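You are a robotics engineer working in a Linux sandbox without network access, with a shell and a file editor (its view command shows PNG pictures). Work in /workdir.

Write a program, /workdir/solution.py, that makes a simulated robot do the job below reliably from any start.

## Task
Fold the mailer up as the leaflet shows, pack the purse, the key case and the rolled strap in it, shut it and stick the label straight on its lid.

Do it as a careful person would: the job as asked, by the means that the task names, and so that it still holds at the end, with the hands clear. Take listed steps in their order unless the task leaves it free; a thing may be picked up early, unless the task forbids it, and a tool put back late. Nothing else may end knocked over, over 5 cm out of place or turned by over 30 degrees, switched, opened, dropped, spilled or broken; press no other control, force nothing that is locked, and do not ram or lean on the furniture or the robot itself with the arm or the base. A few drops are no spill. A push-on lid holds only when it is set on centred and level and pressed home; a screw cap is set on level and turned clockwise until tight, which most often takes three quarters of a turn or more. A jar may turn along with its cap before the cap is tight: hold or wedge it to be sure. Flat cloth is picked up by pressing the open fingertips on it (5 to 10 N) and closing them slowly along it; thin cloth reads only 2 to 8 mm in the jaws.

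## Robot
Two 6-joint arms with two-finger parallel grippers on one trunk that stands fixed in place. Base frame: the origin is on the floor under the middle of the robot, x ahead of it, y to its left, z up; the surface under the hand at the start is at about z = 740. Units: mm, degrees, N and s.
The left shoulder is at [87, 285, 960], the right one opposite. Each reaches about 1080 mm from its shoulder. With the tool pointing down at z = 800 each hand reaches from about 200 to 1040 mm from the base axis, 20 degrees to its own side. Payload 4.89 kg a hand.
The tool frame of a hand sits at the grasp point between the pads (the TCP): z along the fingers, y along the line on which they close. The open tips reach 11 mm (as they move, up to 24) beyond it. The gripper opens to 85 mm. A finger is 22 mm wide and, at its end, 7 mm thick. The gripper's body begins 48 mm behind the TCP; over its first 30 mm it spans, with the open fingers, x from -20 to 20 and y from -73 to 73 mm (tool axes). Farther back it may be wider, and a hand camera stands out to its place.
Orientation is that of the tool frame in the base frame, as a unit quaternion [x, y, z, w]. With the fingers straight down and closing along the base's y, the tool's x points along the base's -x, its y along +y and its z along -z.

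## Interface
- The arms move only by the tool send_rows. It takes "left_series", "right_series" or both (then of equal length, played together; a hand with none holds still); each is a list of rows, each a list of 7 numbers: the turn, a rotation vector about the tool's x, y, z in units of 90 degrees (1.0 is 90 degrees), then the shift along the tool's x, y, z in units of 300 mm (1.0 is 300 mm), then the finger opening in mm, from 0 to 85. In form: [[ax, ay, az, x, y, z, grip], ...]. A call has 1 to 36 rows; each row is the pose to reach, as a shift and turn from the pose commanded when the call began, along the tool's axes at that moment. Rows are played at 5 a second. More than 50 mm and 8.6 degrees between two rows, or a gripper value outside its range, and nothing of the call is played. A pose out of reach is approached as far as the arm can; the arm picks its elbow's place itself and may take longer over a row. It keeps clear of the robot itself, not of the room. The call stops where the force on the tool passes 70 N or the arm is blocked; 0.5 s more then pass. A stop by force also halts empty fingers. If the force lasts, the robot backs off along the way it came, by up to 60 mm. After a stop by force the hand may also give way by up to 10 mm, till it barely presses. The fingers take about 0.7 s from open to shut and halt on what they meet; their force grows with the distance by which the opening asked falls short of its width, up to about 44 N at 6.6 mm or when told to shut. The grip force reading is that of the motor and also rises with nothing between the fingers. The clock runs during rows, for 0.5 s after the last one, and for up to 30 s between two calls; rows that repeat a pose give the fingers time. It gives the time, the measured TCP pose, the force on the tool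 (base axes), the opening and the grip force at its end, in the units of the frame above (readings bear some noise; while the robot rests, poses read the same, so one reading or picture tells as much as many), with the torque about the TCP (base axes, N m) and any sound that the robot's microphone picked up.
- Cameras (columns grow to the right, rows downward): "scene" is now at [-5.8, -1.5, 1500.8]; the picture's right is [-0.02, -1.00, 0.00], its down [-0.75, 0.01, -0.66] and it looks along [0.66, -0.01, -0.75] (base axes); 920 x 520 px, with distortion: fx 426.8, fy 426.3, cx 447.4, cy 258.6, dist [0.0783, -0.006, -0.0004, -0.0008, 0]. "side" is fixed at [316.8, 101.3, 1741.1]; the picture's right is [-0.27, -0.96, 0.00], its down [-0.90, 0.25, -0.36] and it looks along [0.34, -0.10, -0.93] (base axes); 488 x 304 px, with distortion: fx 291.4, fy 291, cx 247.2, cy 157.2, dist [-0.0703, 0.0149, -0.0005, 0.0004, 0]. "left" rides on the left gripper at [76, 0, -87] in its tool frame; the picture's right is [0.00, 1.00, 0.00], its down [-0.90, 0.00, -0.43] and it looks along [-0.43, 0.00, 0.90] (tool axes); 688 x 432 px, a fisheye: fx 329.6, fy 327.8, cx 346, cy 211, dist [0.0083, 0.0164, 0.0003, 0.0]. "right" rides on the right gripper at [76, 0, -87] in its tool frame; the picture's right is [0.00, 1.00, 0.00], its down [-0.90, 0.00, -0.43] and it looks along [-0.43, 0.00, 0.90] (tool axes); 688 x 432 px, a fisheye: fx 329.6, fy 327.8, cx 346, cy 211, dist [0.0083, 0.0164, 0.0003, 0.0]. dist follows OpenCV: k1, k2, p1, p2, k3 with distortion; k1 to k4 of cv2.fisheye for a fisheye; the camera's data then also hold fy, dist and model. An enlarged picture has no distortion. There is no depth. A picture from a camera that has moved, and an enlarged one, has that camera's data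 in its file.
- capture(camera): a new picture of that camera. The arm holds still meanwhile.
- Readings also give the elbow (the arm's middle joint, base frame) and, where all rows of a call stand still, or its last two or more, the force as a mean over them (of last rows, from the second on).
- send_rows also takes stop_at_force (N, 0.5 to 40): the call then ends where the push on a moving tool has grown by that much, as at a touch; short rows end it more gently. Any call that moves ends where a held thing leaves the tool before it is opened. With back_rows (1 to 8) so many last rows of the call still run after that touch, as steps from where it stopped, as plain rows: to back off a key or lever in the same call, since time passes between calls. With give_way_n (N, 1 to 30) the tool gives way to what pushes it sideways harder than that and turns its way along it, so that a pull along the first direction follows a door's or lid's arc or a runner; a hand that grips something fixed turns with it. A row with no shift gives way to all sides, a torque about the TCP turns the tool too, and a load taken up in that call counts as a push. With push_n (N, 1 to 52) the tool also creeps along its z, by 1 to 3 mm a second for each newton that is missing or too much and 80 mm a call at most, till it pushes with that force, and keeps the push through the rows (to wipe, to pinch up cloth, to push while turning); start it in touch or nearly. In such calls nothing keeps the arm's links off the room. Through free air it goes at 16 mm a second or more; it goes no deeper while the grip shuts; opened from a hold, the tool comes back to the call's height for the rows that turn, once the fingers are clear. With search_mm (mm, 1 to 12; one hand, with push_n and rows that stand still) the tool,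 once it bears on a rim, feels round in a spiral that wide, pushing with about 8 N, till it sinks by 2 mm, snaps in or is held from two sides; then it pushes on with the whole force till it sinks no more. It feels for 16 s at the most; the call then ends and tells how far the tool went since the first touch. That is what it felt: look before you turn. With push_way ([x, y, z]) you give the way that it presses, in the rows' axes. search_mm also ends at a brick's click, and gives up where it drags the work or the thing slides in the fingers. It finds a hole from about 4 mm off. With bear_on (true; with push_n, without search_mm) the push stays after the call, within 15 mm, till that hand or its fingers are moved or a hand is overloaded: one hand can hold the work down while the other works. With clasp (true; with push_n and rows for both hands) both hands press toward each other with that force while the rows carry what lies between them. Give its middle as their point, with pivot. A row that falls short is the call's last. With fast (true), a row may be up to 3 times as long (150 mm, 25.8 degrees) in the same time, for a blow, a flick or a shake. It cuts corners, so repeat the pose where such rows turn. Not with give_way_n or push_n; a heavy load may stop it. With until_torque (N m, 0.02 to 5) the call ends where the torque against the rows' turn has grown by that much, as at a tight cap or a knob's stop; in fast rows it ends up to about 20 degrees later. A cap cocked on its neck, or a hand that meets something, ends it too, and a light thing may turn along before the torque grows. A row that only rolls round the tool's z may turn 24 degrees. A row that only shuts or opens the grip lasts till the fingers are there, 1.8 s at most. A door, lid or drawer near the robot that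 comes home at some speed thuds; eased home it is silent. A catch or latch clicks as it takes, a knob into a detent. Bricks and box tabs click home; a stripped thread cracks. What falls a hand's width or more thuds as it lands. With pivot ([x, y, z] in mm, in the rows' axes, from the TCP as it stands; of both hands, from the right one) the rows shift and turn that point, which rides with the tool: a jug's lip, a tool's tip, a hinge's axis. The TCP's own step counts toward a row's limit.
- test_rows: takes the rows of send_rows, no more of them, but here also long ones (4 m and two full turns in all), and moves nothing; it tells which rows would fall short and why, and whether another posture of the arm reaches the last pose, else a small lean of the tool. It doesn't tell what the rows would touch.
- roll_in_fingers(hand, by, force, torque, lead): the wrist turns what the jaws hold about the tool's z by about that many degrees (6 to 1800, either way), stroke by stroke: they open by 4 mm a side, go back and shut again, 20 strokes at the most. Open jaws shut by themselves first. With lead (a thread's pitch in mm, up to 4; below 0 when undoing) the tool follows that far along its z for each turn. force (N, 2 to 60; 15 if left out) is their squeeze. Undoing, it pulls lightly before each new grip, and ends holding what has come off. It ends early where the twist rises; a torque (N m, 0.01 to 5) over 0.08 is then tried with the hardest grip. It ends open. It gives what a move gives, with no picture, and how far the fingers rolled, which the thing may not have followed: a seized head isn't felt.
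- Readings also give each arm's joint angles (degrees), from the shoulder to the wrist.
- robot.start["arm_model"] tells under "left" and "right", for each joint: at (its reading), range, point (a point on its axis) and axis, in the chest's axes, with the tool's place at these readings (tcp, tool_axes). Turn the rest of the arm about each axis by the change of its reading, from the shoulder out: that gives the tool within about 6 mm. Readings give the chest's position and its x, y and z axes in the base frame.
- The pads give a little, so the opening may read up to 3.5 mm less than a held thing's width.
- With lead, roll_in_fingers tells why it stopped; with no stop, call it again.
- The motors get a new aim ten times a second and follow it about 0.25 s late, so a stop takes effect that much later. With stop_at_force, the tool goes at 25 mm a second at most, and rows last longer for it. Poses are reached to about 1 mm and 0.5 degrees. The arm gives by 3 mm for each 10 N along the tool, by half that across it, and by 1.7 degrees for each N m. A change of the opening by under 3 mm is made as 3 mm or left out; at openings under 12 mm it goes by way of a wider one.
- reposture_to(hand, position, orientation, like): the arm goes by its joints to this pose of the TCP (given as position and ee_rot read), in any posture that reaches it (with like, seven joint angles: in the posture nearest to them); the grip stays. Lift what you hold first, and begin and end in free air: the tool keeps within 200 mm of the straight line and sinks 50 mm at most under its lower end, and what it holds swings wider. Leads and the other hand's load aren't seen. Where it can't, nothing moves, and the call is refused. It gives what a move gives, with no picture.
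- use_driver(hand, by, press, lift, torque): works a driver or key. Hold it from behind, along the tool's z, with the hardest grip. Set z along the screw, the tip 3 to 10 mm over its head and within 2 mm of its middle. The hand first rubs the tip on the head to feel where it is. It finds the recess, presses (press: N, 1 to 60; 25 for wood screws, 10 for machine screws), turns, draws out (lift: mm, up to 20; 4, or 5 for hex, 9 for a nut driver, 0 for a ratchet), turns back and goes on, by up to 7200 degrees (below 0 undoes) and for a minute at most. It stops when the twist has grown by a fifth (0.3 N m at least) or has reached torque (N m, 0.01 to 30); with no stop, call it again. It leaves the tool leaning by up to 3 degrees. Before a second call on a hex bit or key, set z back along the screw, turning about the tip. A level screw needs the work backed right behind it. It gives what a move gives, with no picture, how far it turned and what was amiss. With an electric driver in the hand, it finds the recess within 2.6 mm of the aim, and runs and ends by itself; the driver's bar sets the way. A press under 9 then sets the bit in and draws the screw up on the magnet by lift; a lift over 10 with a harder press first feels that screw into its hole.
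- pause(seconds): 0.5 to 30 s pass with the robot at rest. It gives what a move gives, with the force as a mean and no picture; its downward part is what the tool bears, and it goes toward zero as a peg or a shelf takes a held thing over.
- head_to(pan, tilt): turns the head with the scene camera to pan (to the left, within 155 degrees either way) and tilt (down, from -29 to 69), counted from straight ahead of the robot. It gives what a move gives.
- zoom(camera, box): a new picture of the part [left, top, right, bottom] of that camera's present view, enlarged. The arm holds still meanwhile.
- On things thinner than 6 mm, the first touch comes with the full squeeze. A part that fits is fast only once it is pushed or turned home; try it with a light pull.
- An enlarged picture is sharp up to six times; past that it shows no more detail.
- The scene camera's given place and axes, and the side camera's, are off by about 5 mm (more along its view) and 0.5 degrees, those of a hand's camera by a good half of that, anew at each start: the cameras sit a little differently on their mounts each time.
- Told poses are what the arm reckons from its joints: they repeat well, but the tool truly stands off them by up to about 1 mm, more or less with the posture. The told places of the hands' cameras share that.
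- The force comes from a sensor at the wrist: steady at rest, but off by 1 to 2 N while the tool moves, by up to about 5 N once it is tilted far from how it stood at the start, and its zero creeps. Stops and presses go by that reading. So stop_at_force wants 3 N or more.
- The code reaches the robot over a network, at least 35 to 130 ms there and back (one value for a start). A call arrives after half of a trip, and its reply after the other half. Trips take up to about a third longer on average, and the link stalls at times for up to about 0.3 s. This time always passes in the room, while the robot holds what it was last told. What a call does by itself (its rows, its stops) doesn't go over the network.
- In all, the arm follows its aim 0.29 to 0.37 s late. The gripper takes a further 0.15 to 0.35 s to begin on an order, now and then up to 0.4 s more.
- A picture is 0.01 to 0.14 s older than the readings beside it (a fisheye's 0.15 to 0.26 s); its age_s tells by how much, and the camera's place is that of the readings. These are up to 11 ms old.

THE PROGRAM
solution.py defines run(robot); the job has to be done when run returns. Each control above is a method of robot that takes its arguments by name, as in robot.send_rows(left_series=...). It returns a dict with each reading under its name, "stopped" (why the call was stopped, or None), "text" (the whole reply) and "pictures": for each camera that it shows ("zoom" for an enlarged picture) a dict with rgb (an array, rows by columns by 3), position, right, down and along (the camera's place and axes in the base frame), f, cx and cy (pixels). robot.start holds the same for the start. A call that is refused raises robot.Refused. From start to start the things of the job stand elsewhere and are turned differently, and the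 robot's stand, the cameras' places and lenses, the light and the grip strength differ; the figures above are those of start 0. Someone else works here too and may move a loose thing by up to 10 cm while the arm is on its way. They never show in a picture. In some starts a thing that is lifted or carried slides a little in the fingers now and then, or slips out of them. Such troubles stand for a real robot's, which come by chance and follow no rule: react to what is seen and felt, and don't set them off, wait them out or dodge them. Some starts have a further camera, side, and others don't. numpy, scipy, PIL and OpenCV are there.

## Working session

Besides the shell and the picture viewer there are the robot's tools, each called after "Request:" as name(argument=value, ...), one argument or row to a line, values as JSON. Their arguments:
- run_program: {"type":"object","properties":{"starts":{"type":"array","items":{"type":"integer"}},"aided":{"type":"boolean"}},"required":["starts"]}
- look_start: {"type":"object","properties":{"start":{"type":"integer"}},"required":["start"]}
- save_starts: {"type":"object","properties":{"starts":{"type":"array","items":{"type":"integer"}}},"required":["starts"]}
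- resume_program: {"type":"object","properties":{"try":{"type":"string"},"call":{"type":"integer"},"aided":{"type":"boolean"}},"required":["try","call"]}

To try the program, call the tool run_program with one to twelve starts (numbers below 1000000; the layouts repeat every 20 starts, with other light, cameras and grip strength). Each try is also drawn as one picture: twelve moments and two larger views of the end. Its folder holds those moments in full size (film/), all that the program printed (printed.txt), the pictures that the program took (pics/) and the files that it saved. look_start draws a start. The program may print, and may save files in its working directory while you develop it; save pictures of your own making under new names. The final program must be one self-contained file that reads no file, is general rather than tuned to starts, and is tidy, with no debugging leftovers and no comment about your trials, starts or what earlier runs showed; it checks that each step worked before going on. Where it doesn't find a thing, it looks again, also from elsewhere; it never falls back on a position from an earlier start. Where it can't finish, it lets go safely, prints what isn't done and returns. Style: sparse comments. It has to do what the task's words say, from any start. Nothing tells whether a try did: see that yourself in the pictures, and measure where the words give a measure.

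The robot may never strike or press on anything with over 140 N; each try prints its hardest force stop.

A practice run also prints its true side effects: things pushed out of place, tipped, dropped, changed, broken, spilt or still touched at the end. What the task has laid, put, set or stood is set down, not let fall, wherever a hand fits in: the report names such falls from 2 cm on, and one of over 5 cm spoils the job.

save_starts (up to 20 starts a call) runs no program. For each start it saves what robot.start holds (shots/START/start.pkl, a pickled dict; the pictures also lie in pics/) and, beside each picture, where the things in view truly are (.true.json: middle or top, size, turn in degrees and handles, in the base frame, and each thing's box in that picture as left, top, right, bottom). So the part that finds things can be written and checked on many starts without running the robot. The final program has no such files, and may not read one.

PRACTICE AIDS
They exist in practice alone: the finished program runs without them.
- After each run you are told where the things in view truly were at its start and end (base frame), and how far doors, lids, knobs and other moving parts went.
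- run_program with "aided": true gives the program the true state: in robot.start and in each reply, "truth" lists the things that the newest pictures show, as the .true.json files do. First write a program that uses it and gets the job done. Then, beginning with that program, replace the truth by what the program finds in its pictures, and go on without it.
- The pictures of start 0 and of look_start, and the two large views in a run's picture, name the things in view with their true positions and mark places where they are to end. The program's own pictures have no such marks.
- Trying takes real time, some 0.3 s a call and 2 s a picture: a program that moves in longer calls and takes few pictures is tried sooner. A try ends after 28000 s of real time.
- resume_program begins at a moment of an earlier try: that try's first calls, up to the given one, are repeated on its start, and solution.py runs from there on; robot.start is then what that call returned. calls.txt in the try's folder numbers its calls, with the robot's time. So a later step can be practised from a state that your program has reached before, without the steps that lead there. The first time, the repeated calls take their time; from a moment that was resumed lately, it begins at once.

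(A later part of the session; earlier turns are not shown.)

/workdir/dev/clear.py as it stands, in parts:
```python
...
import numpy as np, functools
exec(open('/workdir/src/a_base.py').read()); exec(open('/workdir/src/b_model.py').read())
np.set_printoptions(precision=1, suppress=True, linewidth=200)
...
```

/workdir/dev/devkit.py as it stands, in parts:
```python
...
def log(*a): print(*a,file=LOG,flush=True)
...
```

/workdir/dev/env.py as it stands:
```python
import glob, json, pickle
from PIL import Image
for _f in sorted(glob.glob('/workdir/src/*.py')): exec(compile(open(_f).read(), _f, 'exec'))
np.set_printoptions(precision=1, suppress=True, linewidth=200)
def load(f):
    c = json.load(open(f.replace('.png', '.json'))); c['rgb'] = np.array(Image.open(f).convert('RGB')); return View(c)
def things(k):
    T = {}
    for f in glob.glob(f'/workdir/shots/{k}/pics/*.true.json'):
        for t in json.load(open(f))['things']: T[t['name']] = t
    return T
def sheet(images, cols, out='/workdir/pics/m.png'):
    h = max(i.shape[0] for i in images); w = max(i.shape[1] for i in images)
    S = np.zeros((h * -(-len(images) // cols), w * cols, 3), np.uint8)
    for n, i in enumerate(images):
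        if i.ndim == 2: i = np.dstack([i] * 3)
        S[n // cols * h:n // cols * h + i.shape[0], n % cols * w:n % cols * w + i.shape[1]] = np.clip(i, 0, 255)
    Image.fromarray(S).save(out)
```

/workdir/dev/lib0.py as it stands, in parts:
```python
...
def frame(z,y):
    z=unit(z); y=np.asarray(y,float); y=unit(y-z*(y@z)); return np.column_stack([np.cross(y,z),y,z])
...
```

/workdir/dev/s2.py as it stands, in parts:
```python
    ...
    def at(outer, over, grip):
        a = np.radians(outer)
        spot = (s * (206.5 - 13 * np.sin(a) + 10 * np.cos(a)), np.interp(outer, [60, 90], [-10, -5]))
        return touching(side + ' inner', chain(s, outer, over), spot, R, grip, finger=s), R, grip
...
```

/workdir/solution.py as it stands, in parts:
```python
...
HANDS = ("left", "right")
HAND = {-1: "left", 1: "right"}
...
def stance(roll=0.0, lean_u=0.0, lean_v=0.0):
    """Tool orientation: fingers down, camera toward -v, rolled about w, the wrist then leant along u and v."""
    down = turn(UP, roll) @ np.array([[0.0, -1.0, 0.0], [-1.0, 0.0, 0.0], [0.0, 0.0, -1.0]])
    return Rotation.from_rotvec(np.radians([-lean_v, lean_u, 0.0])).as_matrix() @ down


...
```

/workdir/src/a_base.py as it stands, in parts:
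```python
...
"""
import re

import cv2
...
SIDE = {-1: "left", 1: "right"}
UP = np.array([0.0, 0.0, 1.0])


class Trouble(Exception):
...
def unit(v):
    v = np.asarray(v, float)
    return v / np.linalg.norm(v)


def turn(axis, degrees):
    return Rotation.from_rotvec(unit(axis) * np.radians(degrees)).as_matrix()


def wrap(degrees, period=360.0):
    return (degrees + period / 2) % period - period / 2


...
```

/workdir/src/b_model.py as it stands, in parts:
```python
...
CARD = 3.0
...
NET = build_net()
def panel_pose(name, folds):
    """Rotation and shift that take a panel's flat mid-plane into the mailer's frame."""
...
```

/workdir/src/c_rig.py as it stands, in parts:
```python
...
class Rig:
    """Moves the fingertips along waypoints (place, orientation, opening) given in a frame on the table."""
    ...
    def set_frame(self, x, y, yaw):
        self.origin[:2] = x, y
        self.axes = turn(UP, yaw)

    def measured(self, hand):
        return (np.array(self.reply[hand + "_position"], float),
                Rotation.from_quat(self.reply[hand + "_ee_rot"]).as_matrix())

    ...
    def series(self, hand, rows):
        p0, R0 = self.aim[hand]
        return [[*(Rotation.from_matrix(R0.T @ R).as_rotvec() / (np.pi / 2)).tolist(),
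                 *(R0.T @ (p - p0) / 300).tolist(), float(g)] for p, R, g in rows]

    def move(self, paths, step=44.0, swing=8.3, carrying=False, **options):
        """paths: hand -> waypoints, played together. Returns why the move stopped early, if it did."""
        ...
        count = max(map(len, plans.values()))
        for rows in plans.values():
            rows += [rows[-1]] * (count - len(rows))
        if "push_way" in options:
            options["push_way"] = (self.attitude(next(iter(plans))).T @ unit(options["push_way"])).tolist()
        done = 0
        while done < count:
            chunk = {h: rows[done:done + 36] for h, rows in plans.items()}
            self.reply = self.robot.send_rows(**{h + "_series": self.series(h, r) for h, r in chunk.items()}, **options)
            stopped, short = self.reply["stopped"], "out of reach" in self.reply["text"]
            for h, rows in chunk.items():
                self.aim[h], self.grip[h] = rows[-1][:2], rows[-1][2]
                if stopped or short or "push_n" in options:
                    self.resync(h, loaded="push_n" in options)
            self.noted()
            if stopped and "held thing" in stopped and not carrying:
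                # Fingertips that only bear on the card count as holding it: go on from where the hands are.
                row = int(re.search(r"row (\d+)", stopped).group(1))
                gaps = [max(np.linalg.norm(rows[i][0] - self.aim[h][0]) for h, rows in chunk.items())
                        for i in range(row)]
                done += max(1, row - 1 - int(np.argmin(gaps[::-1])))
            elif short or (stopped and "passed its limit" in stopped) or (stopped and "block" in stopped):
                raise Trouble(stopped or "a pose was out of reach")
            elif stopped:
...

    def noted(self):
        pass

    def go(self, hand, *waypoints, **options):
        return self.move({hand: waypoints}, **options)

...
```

View /workdir/pics/m.png

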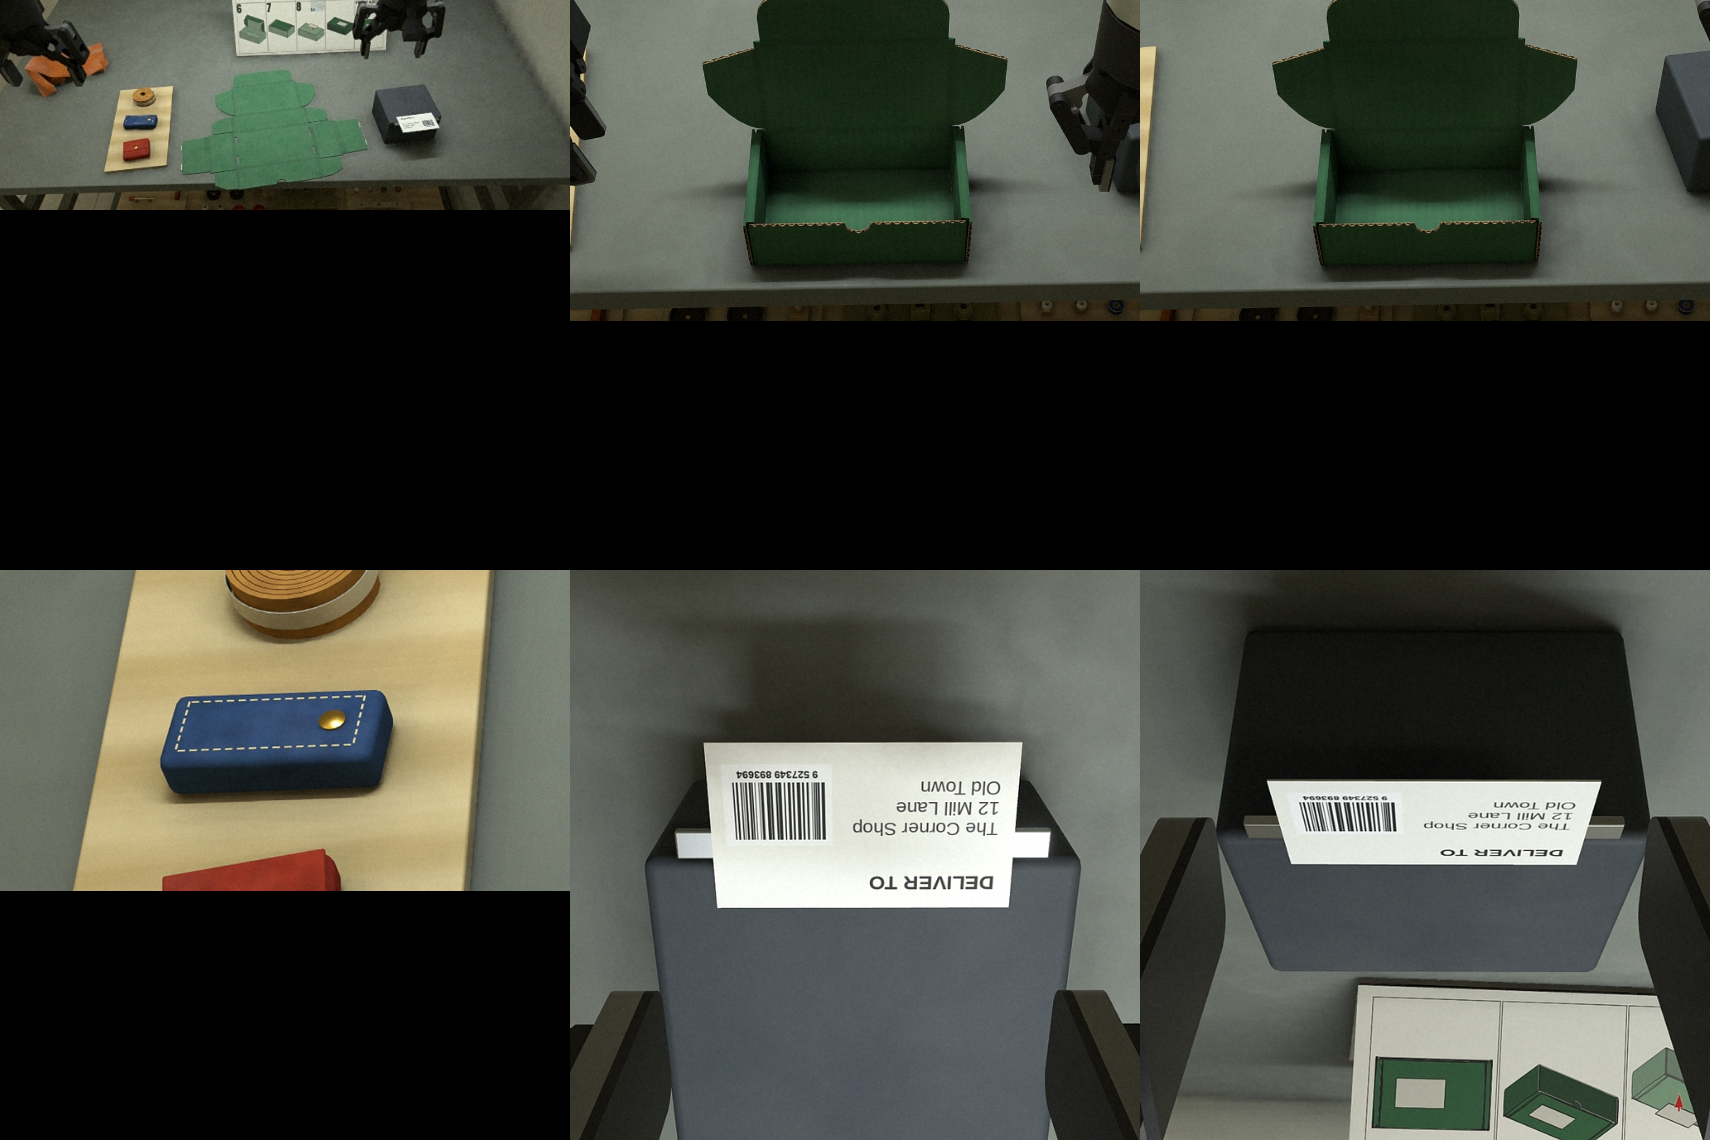

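```bash
cd /workdir && cat runs/041_start0/pics/138_zoom.json; echo; cat runs/041_start0/pics/140_scene.json; echo; cat runs/048_start0/pics/231_zoom.json; echo; cat runs/048_start0/pics/230_right.json; echo; python3 - <<'E'
import pickle,json,numpy as np
for k in range(20):
    s=pickle.load(open(f'/workdir/shots/{k}/start.pkl','rb'))
    P=s['pictures']
    print(k,list(P),np.round(s['left_position']),np.round(s['right_position']),s['left_ee_rot'],[ (c,round(P[c]['f']),P[c]['rgb'].shape[:2],P[c].get('model')) for c in ('scene','left')], s['head pan, tilt'], s['chest position'])
E
```

```text
{"position": [-5.7, -1.5, 1500.8], "right": [-0.018, -0.9998, 0.0], "down": [-0.7543, 0.0136, -0.6564], "along": [0.6563, -0.0118, -0.7544], "f": 1740.9, "cx": 529.7, "cy": 287.4, "age_s": 0.098}
{"position": [-5.7, -1.5, 1500.8], "right": [-0.0181, -0.9998, 0.0], "down": [-0.7543, 0.0137, -0.6564], "along": [0.6563, -0.0119, -0.7544], "f": 426.8, "cx": 447.4, "cy": 258.6, "fy": 426.3, "dist": [0.0783, -0.006, -0.0004, -0.0008, 0], "model": "radial", "age_s": 0.107}
{"position": [557.8, -283.0, 1016.7], "right": [-0.1461, 0.9893, -0.0007], "down": [0.893, 0.1322, 0.4302], "along": [0.4256, 0.0623, -0.9027], "f": 998.0, "cx": 347.2, "cy": 392.9, "age_s": 0.199}
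{"position": [557.7, -282.9, 1016.7], "right": [-0.1455, 0.9894, -0.0004], "down": [0.8933, 0.1316, 0.4299], "along": [0.4253, 0.0622, -0.9029], "f": 329.6, "cx": 346.0, "cy": 211.0, "fy": 327.8, "dist": [0.0083, 0.0164, 0.0003, 0.0], "model": "fisheye", "age_s": 0.186}
0 ['scene', 'right', 'left', 'side'] [ 517.  373. 1053.] [ 616. -178. 1022.] [0.0, 1.0, 0.0, 0.0] [('scene', 427, (520, 920), 'radial'), ('left', 330, (432, 688), 'fisheye')] [-1.0, 49.0] [0.0, 0.2, 960.0]
1 ['scene', 'right', 'left', 'side'] [ 611.  434. 1012.] [677. -94. 977.] [0.0, 1.0, 0.0, 0.0] [('scene', 320, (520, 920), 'radial'), ('left', 330, (432, 688), 'fisheye')] [9.3, 43.9] [-0.0, -0.0, 960.0]
2 ['scene', 'right', 'left', 'side'] [ 529.  186. 1061.] [ 623. -273. 1054.] [0.0, 1.0, 0.0, 0.0] [('scene', 357, (520, 920), 'radial'), ('left', 330, (432, 688), 'fisheye')] [-2.6, 48.8] [-0.0, -0.2, 960.0]
3 ['scene', 'right', 'left', 'side'] [ 694.  352. 1046.] [ 632. -164. 1009.] [0.0, 1.0, 0.0, 0.0] [('scene', 401, (520, 920), 'radial'), ('left', 330, (432, 688), 'fisheye')] [-4.2, 50.9] [-0.1, -0.1, 959.9]
4 ['scene', 'right', 'left', 'side'] [ 669.  452. 1068.] [ 546. -127. 1070.] [-0.001, 1.0, -0.001, 0.001] [('scene', 318, (520, 920), 'radial'), ('left', 330, (432, 688), 'fisheye')] [3.6, 47.9] [-0.0, -0.0, 959.9]
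5 ['scene', 'right', 'left', 'side'] [ 658.  437. 1072.] [ 609. -146.  992.] [-0.001, 1.0, 0.0, 0.0] [('scene', 392, (520, 920), 'radial'), ('left', 330, (432, 688), 'fisheye')] [12.3, 52.1] [-0.1, 0.2, 959.9]
6 ['scene', 'right', 'left', 'side'] [532. 382. 980.] [ 650. -107.  994.] [0.0, 1.0, 0.0, 0.0] [('scene', 354, (520, 920), 'radial'), ('left', 330, (432, 688), 'fisheye')] [1.1, 49.1] [-0.1, -0.1, 959.9]
7 ['scene', 'right', 'left', 'side'] [620. 459. 984.] [ 641. -203. 1010.] [-0.002, 1.0, -0.002, -0.001] [('scene', 301, (520, 920), 'radial'), ('left', 330, (432, 688), 'fisheye')] [7.9, 46.5] [0.1, 0.1, 960.1]
8 ['scene', 'right', 'left', 'side'] [674. 319. 998.] [ 528. -189. 1045.] [0.0, 1.0, 0.0, 0.0] [('scene', 312, (520, 920), 'radial'), ('left', 330, (432, 688), 'fisheye')] [-10.4, 44.6] [-0.2, -0.0, 960.0]
9 ['scene', 'right', 'left', 'side'] [ 540.  391. 1005.] [ 552.  -90. 1078.] [0.0, 1.0, 0.0, 0.0] [('scene', 396, (520, 920), 'radial'), ('left', 330, (432, 688), 'fisheye')] [5.1, 48.6] [-0.0, -0.1, 960.0]
10 ['scene', 'right', 'left', 'side'] [ 560.  361. 1003.] [ 588.  -82. 1039.] [0.0, 1.0, 0.0, 0.0] [('scene', 365, (520, 920), 'radial'), ('left', 330, (432, 688), 'fisheye')] [-4.7, 50.5] [0.2, 0.1, 960.1]
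11 ['scene', 'right', 'left', 'side'] [ 418.  465. 1067.] [643. -65. 978.] [0.0, 1.0, 0.0, -0.001] [('scene', 355, (520, 920), 'radial'), ('left', 330, (432, 688), 'fisheye')] [5.1, 48.8] [0.0, 0.0, 960.1]
12 ['scene', 'right', 'left', 'side'] [ 579.  386. 1049.] [ 595. -204. 1064.] [0.003, 1.0, 0.001, 0.001] [('scene', 302, (520, 920), 'radial'), ('left', 330, (432, 688), 'fisheye')] [-2.3, 53.6] [-0.0, -0.0, 959.9]
13 ['scene', 'right', 'left', 'side'] [ 608.  458. 1033.] [ 613. -175. 1079.] [0.0, 1.0, 0.0, 0.0] [('scene', 315, (520, 920), 'radial'), ('left', 330, (432, 688), 'fisheye')] [-1.6, 47.0] [0.2, 0.0, 959.9]
14 ['scene', 'right', 'left', 'side'] [ 463.  393. 1044.] [ 555.  -80. 1024.] [0.0, 1.0, 0.0, 0.0] [('scene', 349, (520, 920), 'radial'), ('left', 330, (432, 688), 'fisheye')] [0.9, 46.9] [0.0, 0.0, 960.0]
15 ['scene', 'right', 'left', 'side'] [610. 384. 982.] [ 558.  -54. 1067.] [0.0, 1.0, 0.0, 0.0] [('scene', 376, (520, 920), 'radial'), ('left', 330, (432, 688), 'fisheye')] [1.7, 49.3] [0.2, -0.0, 960.2]
16 ['scene', 'right', 'left', 'side'] [ 567.  243. 1028.] [ 593. -195. 1014.] [0.0, 1.0, 0.0, 0.0] [('scene', 300, (520, 920), 'radial'), ('left', 330, (432, 688), 'fisheye')] [-4.8, 53.9] [-0.0, 0.0, 960.0]
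17 ['scene', 'right', 'left', 'side'] [ 612.  351. 1066.] [ 534. -170. 1041.] [0.0, 1.0, 0.0, 0.0] [('scene', 407, (520, 920), 'radial'), ('left', 330, (432, 688), 'fisheye')] [-0.7, 46.8] [-0.0, 0.0, 960.1]
18 ['scene', 'right', 'left', 'side'] [ 555.  414. 1009.] [ 607. -147. 1050.] [0.0, 1.0, 0.001, 0.0] [('scene', 359, (520, 920), 'radial'), ('left', 330, (432, 688), 'fisheye')] [5.4, 47.1] [0.2, -0.1, 960.0]
19 ['scene', 'right', 'left', 'side'] [596. 313. 986.] [ 642. -177.  994.] [-0.001, 1.0, 0.0, 0.001] [('scene', 422, (520, 920), 'radial'), ('left', 330, (432, 688), 'fisheye')] [1.6, 47.5] [0.1, 0.0, 959.9]
```

```bash
cd /workdir && python3 - <<'E'
import re
s=open('src/a_base.py').read()
s=s.replace('import re\n','import copy\nimport re\n').replace('UP = np.array([0.0, 0.0, 1.0])\n','UP = np.array([0.0, 0.0, 1.0])\nTABLE = 740.0\n')
s=s.replace('''def turn(axis, degrees):
    return Rotation.from_rotvec(unit(axis) * np.radians(degrees)).as_matrix()
''','''def turn(axis, degrees):
    return cv2.Rodrigues(unit(axis) * np.radians(degrees))[0]
''')
open('src/a_base.py','w').write(s)
E
cat > src/d_view.py <<'E'


# ---------------------------------------------------------------- pictures

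# log(red / green) and log(blue / green) of the colours on the table
HUES = {"grey": (0, 0), "green": (-0.38, -0.24), "teal": (-0.5, 0.08), "wood": (0.12, -0.27), "tan": (0.31, -0.55),
        "orange": (0.62, -0.62), "red": (0.9, -0.2), "blue": (-0.27, 0.36)}


class View:
    """A picture with its camera."""

    def __init__(self, picture, tint=(0.0, 0.0)):
        self.rgb, self.tint = picture["rgb"], np.float32(tint)
        self.position = np.array(picture["position"], float)
        self.axes = np.array([picture[k] for k in ("right", "down", "along")], float)
        self.focal = np.array([picture["f"], picture.get("fy") or picture["f"]], float)
        self.centre = np.array([picture["cx"], picture["cy"]], float)
        self.dist, self.fisheye = picture.get("dist"), picture.get("model") == "fisheye"
        self.maps = {}

    def corrected(self, fix):
        """The view with its camera shifted (mm) and turned (degrees) in its own axes."""
        view = copy.copy(self)
        view.position = self.position + fix[:3] @ self.axes
        view.axes = cv2.Rodrigues(np.radians(fix[3:]))[0] @ self.axes
        return view

    def project(self, points):
        d = (np.asarray(points, float) - self.position) @ self.axes.T
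        k = self.dist
        if self.fisheye:
            r = np.hypot(d[..., 0], d[..., 1]) + 1e-9
            t = np.arctan2(r, d[..., 2])
            q = d[..., :2] * (t * (1 + k[0] * t ** 2 + k[1] * t ** 4 + k[2] * t ** 6 + k[3] * t ** 8) / r)[..., None]
        else:
            q = d[..., :2] / np.maximum(d[..., 2:], 1.0)
            if k is not None:
                a, b = q[..., 0], q[..., 1]
                r2 = np.minimum(a * a + b * b, 4)
                s = 1 + k[0] * r2 + k[1] * r2 ** 2 + k[4] * r2 ** 3
                q = np.stack([a * s + 2 * k[2] * a * b + k[3] * (r2 + 2 * a * a),
                              b * s + k[2] * (r2 + 2 * b * b) + 2 * k[3] * a * b], -1)
        return q * self.focal + self.centre

    def sample(self, points, image):
        return pick(image, self.project(points))

    def chroma(self):
        level = np.log(cv2.GaussianBlur(self.rgb.astype(np.float32), (0, 0), 0.7) + 15)
        return level[..., ::2] - level[..., 1:2] - self.tint

    def likeness(self, colour):
        """0 to 1 for each pixel."""
        if colour not in self.maps:
            if colour == "white":
                level = self.rgb.min(2).astype(np.float32)
                like = (level / np.percentile(level, 99.7) - 0.55) / 0.3
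            else:
                own = np.float32(HUES[colour])
                off = self.chroma() - own
                like = np.min([1 + off @ (own - h) / np.sum((own - h) ** 2)
                               for h in np.float32([h for k, h in HUES.items() if k != colour])], 0)
            self.maps[colour] = np.clip(like, 0, 1).astype(np.float32)
        return self.maps[colour]


def pick(image, pixels):
    """Values of an image at an array of pixel places; zero outside it."""
    q = np.clip(pixels, -9, 9999).astype(np.float32)
    out = cv2.remap(image, q if q.ndim == 3 else q.reshape(1, -1, 2), None, cv2.INTER_LINEAR)
    return out.reshape(q.shape[:-1] + out.shape[2:])


def grid(xs, ys, z):
    X, Y = np.meshgrid(xs, ys, indexing="ij")
    return np.stack([X, Y, np.full(X.shape, float(z))], -1)


def paint(shape, outlines):
    mask = np.zeros(shape[:2], np.uint8)
    for outline in outlines:
        cv2.fillPoly(mask, [np.int32(np.clip(outline, -9999, 9999) * 8)], 1, shift=3)
    return mask


# ---------------------------------------------------------------- shapes, and finding them

def beaded(outline, pitch=3.0):
    """Points along a closed outline."""
    outline = np.array(outline, float)
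    return np.vstack([np.linspace(a, b, int(np.linalg.norm(b - a) / pitch) + 1, endpoint=False)
                      for a, b in zip(outline, np.roll(outline, -1, 0))])


def oblong(long, wide, radius=0.1):
    arc = np.radians(np.linspace(0, 90, 7 if radius > 1 else 1))
    return beaded([(s * (long / 2 - radius) + radius * np.cos(a + n * np.pi / 2),
                    t * (wide / 2 - radius) + radius * np.sin(a + n * np.pi / 2))
                   for n, (s, t) in enumerate([(1, 1), (-1, 1), (-1, -1), (1, -1)]) for a in arc], 2.0)


RIMS = {name: beaded(panel[3]) for name, panel in NET.items()}


def placed(place, points):
    return np.asarray(points, float) @ turn(UP, place[2]).T + [place[0], place[1], TABLE]


def prism(outline, *heights):
    """A shape gives its faces in the base frame for a place (x, y, yaw) and an eye."""
    faces = [np.c_[outline, np.full(len(outline), h)] for h in heights]
    return lambda place, eye: [placed(place, face) for face in faces]


def mailer(folds, free=()):
    """The green faces of the mailer; the angles of the free folds follow x, y and yaw in the place."""
    def faces(place, eye):
        now = {**folds, **dict(zip(free, place[3:]))}
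        Q, origin = turn(UP, place[2]), placed(place, [0, 0, 0])
        out = []
        for name, rim in RIMS.items():
            P, t = panel_pose(name, now)
            P, t = Q @ P, Q @ t + origin
            out.append(rim @ P[:, :2].T + t + P[:, 2] * np.sign((eye - t) @ P[:, 2]) * CARD / 2)
        return out
    return faces


def search(view, colour, shape, around, span, yaws, step, height=0.0, alone=True):
    """The place within `span` at which a shape's silhouette best covers a colour, and its score (up to 1)."""
    def cast(faces):
        z = TABLE + height - view.position[2]
        return [(view.position + (f - view.position) * z / (f[:, 2:] - view.position[2]))[:, :2] - around[:2]
                for f in faces]

    outlines = [cast(shape([*around[:2], yaw, *around[3:]], view.position)) for yaw in yaws]
    half = int(max(np.abs(f).max() for faces in outlines for f in faces) / step) + 5
    xs, ys = (np.arange(-n, n + 1) * step for n in (np.broadcast_to(span, 2) / step).astype(int) + half)
    top = view.sample(grid(around[0] + xs, around[1] + ys, TABLE + height), view.likeness(colour))
    best = (None, -1)
    for yaw, faces in zip(yaws, outlines):
        body = paint((2 * half + 1,) * 2, [f[:, ::-1] / step + half for f in faces])
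        band = cv2.dilate(body, np.ones((7, 7), np.uint8)) - body
        scores = cv2.matchTemplate(top, np.float32(body / body.sum() - alone * band / band.sum()), cv2.TM_CCORR)
        _, score, _, (j, i) = cv2.minMaxLoc(scores)
        if score > best[1]:
            best = (np.array([around[0] + xs[i + half], around[1] + ys[j + half], yaw, *around[3:]]), score)
    return best


def find_edges(view, colour, faces, reach):
    """Pairs silhouette points with the colour's edges within `reach` mm. Gives the misfit (mm) as a function of
    the view and the faces, and the number of points looked at."""
    outlines = [view.project(f) for f in faces]
    mask = paint(view.rgb.shape, outlines)
    normals = []
    for q in outlines:
        along = np.roll(q, -1, 0) - np.roll(q, 1, 0)
        across = along[:, ::-1] * [1, -1] / (np.linalg.norm(along, axis=1, keepdims=True) + 1e-9)
        normals.append(across * np.sign(np.sum(across * (q - q.mean(0)))))
    q, normals = np.vstack(outlines), np.vstack(normals)
    scale = view.focal[0] / np.linalg.norm(faces[0].mean(0) - view.position)
    wide, far = max(2, int(1.2 * scale)), int(reach * scale) + 1
    free = ~pick(mask, q[:, None] + normals[:, None] * np.arange(2, 2 * wide + 3)[:, None]).any(1)
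    shown = ((q > 2 * wide) & (q < np.array(mask.shape[::-1]) - 2 * wide)).all(1)
    chosen = np.flatnonzero(free & shown)
    if not len(chosen):
        return (lambda view, faces: np.zeros(0)), 1
    steps = np.arange(-far - wide, far + wide + 1)
    sums = np.cumsum(pick(view.likeness(colour), q[chosen, None] + normals[chosen, None] * steps[:, None]), 1)
    drop = (2 * sums[:, wide:-wide] - sums[:, :-2 * wide] - sums[:, 2 * wide:]) / wide
    offsets = steps[wide:-wide] + 0.5
    peak = np.argmax(drop * (1 - 0.3 * np.abs(offsets) / far), 1)
    weight = np.maximum(drop - 0.6 * drop[np.arange(len(peak)), peak, None], 0)
    weight *= np.abs(np.arange(len(offsets)) - peak[:, None]) <= wide
    good = (drop[np.arange(len(peak)), peak] > 0.35) & (peak > 0) & (peak < len(offsets) - 1)
    kept = chosen[good]
    targets = q[kept] + normals[kept] * (weight[good] @ offsets / weight[good].sum(1))[:, None]
    return (lambda view, faces: np.sum((view.project(np.vstack(faces)[kept]) - targets) * normals[kept], 1) / scale,
            len(chosen))


def refine(view, colour, shape, place, reaches=(8, 3, 1.5)):
    """Fits a shape's silhouette to a colour's edges. Gives the place and the share of the silhouette that fits."""
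    place = np.array(place, float)
    for reach in reaches:
        misfit, count = find_edges(view, colour, shape(place, view.position), reach)
        step = least_squares(lambda d: np.r_[misfit(view, shape(place + d, view.position)), d * 0.05],
                             np.zeros(len(place)), loss="cauchy", f_scale=reach / 4, max_nfev=6, diff_step=1e-4)
        place += step.x
    return place, np.sum(np.abs(step.fun[:-len(place)]) < 0.9) / count
E
cat > dev/t5.py <<'E'
exec(open('/workdir/dev/env.py').read())
import time
np.set_printoptions(precision=2)
L=json.load(open('dev/layouts.json'))
ims=[]
for k in range(20):
    T=L[str(k)]['T']; t0=time.time()
    v=load(f'shots/{k}/pics/000_scene.png')
    c=v.sample(grid(np.arange(400,950,8.),np.arange(-500,500,8.),740),v.chroma()).reshape(-1,2)
    v.tint=np.median(c[np.abs(c).max(1)<.17],0)
    A=np.array([680.,0,0]); out=[]
    for name,col,sh,yaws,step,h in (('mailer','green',mailer({}),np.arange(-180,180,4),5,3),('order board','wood',prism(oblong(130,260),9),np.arange(-180,0,5),5,9),('label','white',prism(oblong(80,46),75),np.arange(-180,0,6),4,75),
        ('purse','red',prism(oblong(56,50,4),9,28),np.arange(-180,0,12),4,20),('key case','blue',prism(oblong(72,34,4),9,27),np.arange(-180,0,12),4,20),('rolled strap','tan',prism(oblong(52,52,26),9,29),[0],4,20)):
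        p,s=search(v,col,sh,A,(350,620),yaws,step,h)
        t=T[name]; out.append(f"{name[:5]} {p[0]-t['centre'][0]:4.0f} {p[1]-t['centre'][1]:4.0f} {wrap(p[2]-t['yaw'],360 if name=='mailer' else 180):3.0f} s{s:.2f}")
    print(k,v.tint,*out,round(time.time()-t0,1),sep=' | ')
E
python3 dev/t5.py
```

```text
0 | [-0.05 -0.09] | maile   -2   -2   1 s0.76 | order   -7   -2  -2 s0.48 | label    3   -4  -2 s0.82 | purse   -1    1  -7 s0.63 | key c   -2   -1  -8 s0.52 | rolle   -2    2  83 s0.52 | 1.7
1 | [ 0.02 -0.08] | maile    7   -4   2 s0.72 | order   -4    1   1 s0.45 | label   12   -6  -1 s0.83 | purse    2    3  -2 s0.63 | key c    3    3  -3 s0.42 | rolle   -3    6  76 s0.48 | 1.1
2 | [-0.   -0.05] | maile   -7    3   0 s0.77 | order   -3   -2   0 s0.48 | label   -9    5  -1 s0.82 | purse    0   -1   2 s0.62 | key c    3    1   1 s0.49 | rolle    3    4  80 s0.55 | 1.0
3 | [-0.04  0.01] | maile    6   -2   2 s0.72 | order    5    5   1 s0.47 | label    6   -9  -2 s0.84 | purse    8    2  -4 s0.63 | key c    9    5   7 s0.51 | rolle   10    8  86 s0.55 | 1.1
4 | [-0.02 -0.04] | maile    1    9   0 s0.77 | order   -5    6   0 s0.44 | label    4   14   0 s0.83 | purse   -4    9   0 s0.60 | key c   -5    8  -1 s0.40 | rolle   -6   11 -90 s0.44 | 1.0
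5 | [ 0.01 -0.08] | maile   -5    5  -2 s0.78 | order   -4   -2   1 s0.45 | label   -7    7  -2 s0.79 | purse   -5    2 -11 s0.63 | key c   -6    2   0 s0.57 | rolle    8    5  -5 s0.55 | 1.1
6 | [ 0.03 -0.11] | maile    1  -12   0 s0.77 | order    4  -11  -1 s0.47 | label    3  -10   2 s0.86 | purse    8  -11  -1 s0.60 | key c    3  -13  -2 s0.45 | rolle    6  -11  89 s0.50 | 1.1
7 | [ 0.01 -0.08] | maile    4   -2   0 s0.72 | order   -4   -1  -2 s0.35 | label    8   -4   4 s0.87 | purse    3    0   3 s0.64 | key c    6    0   2 s0.46 | rolle    5    0 -87 s0.44 | 1.0
8 | [ 0.04 -0.1 ] | maile  -12    5  -1 s0.76 | order  -17    0   1 s0.45 | label   -9    4   0 s0.77 | purse  -13   -1   6 s0.61 | key c   -9    0   5 s0.47 | rolle  -14    0 -84 s0.46 | 1.4
9 | [ 0.01 -0.12] | maile    6   -2   2 s0.73 | order    3    2  -1 s0.45 | label    4   -6   0 s0.85 | purse    6    8  -5 s0.62 | key c    9    7  18 s0.46 | rolle    8   10 -71 s0.51 | 1.0
10 | [ 0.01 -0.09] | maile   -7    7   1 s0.78 | order  -11    4   1 s0.52 | label   -6   11   1 s0.82 | purse   -9    1   4 s0.61 | key c   -7    2 -21 s0.44 | rolle   -5    2 -74 s0.51 | 1.3
11 | [-0.06 -0.01] | maile    6   -1  -1 s0.75 | order    3   -4   0 s0.49 | label    4   -5   1 s0.76 | purse    5   -3  12 s0.60 | key c   10   -3  -1 s0.48 | rolle    7    0 -90 s0.54 | 1.4
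12 | [ 0.03 -0.08] | maile    3    7   0 s0.75 | order    2    8   1 s0.49 | label    6    5   0 s0.78 | purse    7    8   3 s0.60 | key c   10   11 -10 s0.43 | rolle    6   11  81 s0.48 | 1.1
13 | [ 0.01 -0.06] | maile    0    7  -2 s0.74 | order   -3    9   1 s0.44 | label    1    2   0 s0.88 | purse    3    8  -4 s0.59 | key c    4   10  -5 s0.44 | rolle    5   11  86 s0.54 | 0.9
14 | [-0.   -0.11] | maile    1   11   1 s0.72 | order   -2   16   2 s0.41 | label    4   12   4 s0.82 | purse    2   15  -3 s0.64 | key c    5   19  -4 s0.49 | rolle    4   22  87 s0.51 | 0.9
15 | [ 0.02 -0.09] | maile    3    9  -2 s0.77 | order    4    4  -2 s0.44 | label   -2    7  -2 s0.82 | purse    5    5   3 s0.65 | key c    6    8   2 s0.49 | rolle    7   11 -87 s0.51 | 0.9
16 | [-0.04 -0.03] | maile   -5    6  -1 s0.73 | order   -7   10  -2 s0.50 | label   -5    4   1 s0.85 | purse   -2    9  -5 s0.55 | key c   -3   13  -6 s0.39 | rolle    0   12  73 s0.47 | 1.0
17 | [-0.02 -0.07] | maile    9   -6  -2 s0.74 | order    5   -9   2 s0.47 | label   13   -6   0 s0.87 | purse   10   -5  -3 s0.63 | key c   11   -5  -4 s0.50 | rolle   12   -4  87 s0.52 | 0.9
18 | [-0.04 -0.04] | maile   -7   -6   0 s0.78 | order   -8  -11  -3 s0.51 | label   -7    0  -5 s0.82 | purse  -10   -9  -2 s0.56 | key c   -3  -13 -15 s0.43 | rolle   -1   -9 -68 s0.51 | 0.9
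19 | [-0.02 -0.08] | maile    8    7  -1 s0.76 | order   -2    4   0 s0.48 | label    6    3   0 s0.85 | purse    2    3   4 s0.68 | key c    9    3   3 s0.56 | rolle    4    6  10 s0.54 | 0.9
```

```bash
cd /workdir && cat > src/e_eyes.py <<'E'


class Eyes:
    """Takes pictures, with each camera's mounting error and colour cast taken out."""

    def __init__(self, rig):
        self.rig = rig
        self.fix = {c: np.zeros(6) for c in ("scene", *HANDS)}
        self.tint = {c: np.zeros(2) for c in self.fix}
        self.whole = {c: View(rig.robot.start["pictures"][c]) for c in self.fix}
        self.mount = {}
        for hand in HANDS:
            p, R = rig.measured(hand)
            self.mount[hand] = R.T @ (self.whole[hand].position - p), self.whole[hand].axes @ R

    def taken(self, camera, reply, key):
        self.rig.note(reply)
        return View(reply["pictures"][key], self.tint[camera]).corrected(self.fix[camera])

    def capture(self, camera):
        return self.taken(camera, self.rig.robot.capture(camera=camera), camera)

    def zoom(self, camera, points, margin=20):
        """An enlarged picture of some points in the base frame."""
        whole = self.whole[camera]
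        if camera in HANDS:
            p, R = self.rig.measured(camera)
            whole.position, whole.axes = p + R @ self.mount[camera][0], self.mount[camera][1] @ R.T
        around = np.vstack([np.asarray(points) + d for d in np.r_[np.eye(3), -np.eye(3)] * margin])
        q, size = whole.corrected(self.fix[camera]).project(around), np.array(whole.rgb.shape[1::-1])
        low = np.clip(q.min(0), 0, size - 40)
        box = [int(x) for x in (*low, *np.clip(q.max(0), low + 40, size))]
        return self.taken(camera, self.rig.robot.zoom(camera=camera, box=box), "zoom")

    def balance(self, camera, view, x, y):
        """Takes the bare table round a place as grey."""
        hues = view.sample(grid(x + np.r_[-60:260:8], y + np.r_[-300:300:8], TABLE), view.chroma()).reshape(-1, 2)
        self.tint[camera] = view.tint + np.median(hues[np.abs(hues).max(1) < 0.17], 0)
        view.tint, view.maps = np.float32(self.tint[camera]), {}

    def calibrate(self, looks, place):
        """Fits the mounting errors to views of the flat blank. False where the views disagree."""
        blank, cameras = mailer({}), list(self.fix)
        doubt = np.array([[5, 5, 8, 0.5, 0.5, 0.5]] + [[2.5, 2.5, 2.5, 0.3, 0.3, 0.3]] * 2)
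        misfits = []
        for camera, view in looks:
            seen, share = refine(view, "green", blank, place, (22, 8, 3))
            if share < 0.4:
                return False
            misfits.append(find_edges(view, "green", blank(seen, view.position), 2.5)[0])

        def errors(x):
            faces, fixes = blank(x[:3], looks[0][1].position), x[3:21].reshape(3, 6)
            return np.concatenate([misfit(view.corrected(fixes[cameras.index(camera)]), faces) + swell
                                   for (camera, view), misfit, swell in zip(looks, misfits, x[21:])]
                                  + [0.7 * (fixes / doubt).ravel()])

        x = least_squares(errors, np.r_[place, np.zeros(18 + len(looks))]).x
        fit = least_squares(errors, x, loss="cauchy", f_scale=0.8)
        fixes = fit.x[3:21].reshape(3, 6)
        self.debug = fit
        if np.median(np.abs(fit.fun)) > 0.6 or np.abs(fixes / doubt).max() > 4.5:
            return False
        for camera, fix in zip(cameras, fixes):
            self.fix[camera] = self.fix[camera] + fix
        return True


def table_edge(view, xs, ys):
    """The near edge of the table top as (x where y is 0, slope)."""
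    level = np.log(cv2.cvtColor(view.rgb, cv2.COLOR_RGB2GRAY) + np.float32(5))
    best = (-np.inf, None)
    for slope in np.arange(-0.07, 0.07, 0.003):
        points = grid(xs, ys - ys.mean(), TABLE)
        points[..., 0] += slope * points[..., 1]
        across = view.sample(points + [0, ys.mean(), 0], level)
        rise = np.median(across[4:] - across[:-4], axis=1)
        if rise.max() > best[0]:
            best = (rise.max(), (xs[rise.argmax() + 2] - slope * ys.mean(), slope))
    return best[1]
E
python3 - <<'E'
s=open('/workdir/src/c_rig.py').read()
s=s.replace('''            self.reply = self.robot.send_rows(**{h + "_series": self.series(h, r) for h, r in chunk.items()}, **options)
''','''            self.note(self.robot.send_rows(**{h + "_series": self.series(h, r) for h, r in chunk.items()}, **options))
''').replace('''            self.noted()
''','').replace('''    def noted(self):
        pass
''','''    def note(self, reply):
        self.reply = {**self.reply, **reply}
''').replace('740.0','TABLE')
open('/workdir/src/c_rig.py','w').write(s)
E
cat > dev/mk.sh <<'E'
#!/bin/bash
cd /workdir; cat src/*.py dev/devkit.py "$@" > solution.py; python3 -m py_compile solution.py
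E
cp dev/devkit.py dev/devkit_old.py
cat > dev/devkit.py <<'E'

import time
np.set_printoptions(precision=2, suppress=True, linewidth=200)
LOG=open('log.txt','w')
def log(*a): print(*a,file=LOG,flush=True)
E
cat > dev/m.py <<'E'

def run(robot):
    r = Rig(robot); eyes = Eyes(r); t0=time.time()
    T = {t['name']: t for t in robot.start['truth']}
    r.set_frame(0, 0, -90)
    park = {'left': [([-420, 520, 310], stance())], 'right': [([420, 560, 310], stance())]}
    r.move(park)
    view = eyes.capture('scene'); eyes.balance('scene', view, 600, 0)
    blank = mailer({})
    place, score = search(view, 'green', blank, np.array([680., 0, 0]), (350, 500), np.arange(-180, 180, 4), 5, 3)
    place, share = refine(view, 'green', blank, place, (12, 6))
    log(place, score, share)
    points = np.vstack(blank(place, view.position))[::10]
    looks = [('scene', eyes.zoom('scene', points))]
    x, y = np.clip(placed(place, [0, 53, 0])[:2], (480, -60), (640, 60))
    for s, hand in HAND.items():
        for roll in (s, -s):
            r.go(hand, ([-y + 84 * roll, x, 230], stance(90 * roll)), (None,))
            looks.append((hand, eyes.zoom(hand, points)))
        eyes.balance(hand, looks[-1][1], *place[:2]); looks[-2][1].tint = looks[-1][1].tint
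        r.move({hand: park[hand]})
    log(eyes.calibrate(looks, place), eyes.debug.x, np.median(np.abs(eyes.debug.fun)), T['mailer'])
    view = eyes.capture('scene')
    edge = table_edge(view, np.arange(300, place[0] - 50, 1.5), np.arange(-600, 600, 5.))
    log(edge, table_edge(eyes.zoom('scene', [[edge[0], y, TABLE] for y in (-330, 330)], 30), edge[0] + np.arange(-15, 15, .5), np.arange(-330, 330, 3.)))
    p, s = search(view, 'wood', prism(oblong(130, 260), 9), np.array([680., 0, 0]), (350, 620), np.arange(-180, 0, 5), 5, 9)
    eyes.zoom('scene', placed(p, np.c_[oblong(130, 260), np.zeros(len(oblong(130, 260)))]))
    q, s = search(view, 'white', prism(oblong(80, 46), 75), np.array([680., 0, 0]), (350, 620), np.arange(-180, 0, 6), 4, 75)
    eyes.zoom('scene', placed(q, [[0, 0, 75]]), 70)
    r.move({'left': [([-p[1], p[0] - 60, 170], stance())], 'right': [([-q[1], q[0] - 40, 200], stance())]}); r.go('left', (None,))
    eyes.zoom('left', placed(p, np.c_[oblong(130, 260), np.zeros(len(oblong(130, 260)))]))
    eyes.zoom('right', placed(q, [[0, 0, 75]]), 60)
    log('clock', r.reply['clock'], 'wall', time.time() - t0, t0)
E
dev/mk.sh dev/m.py
```

```text
(no output)
```

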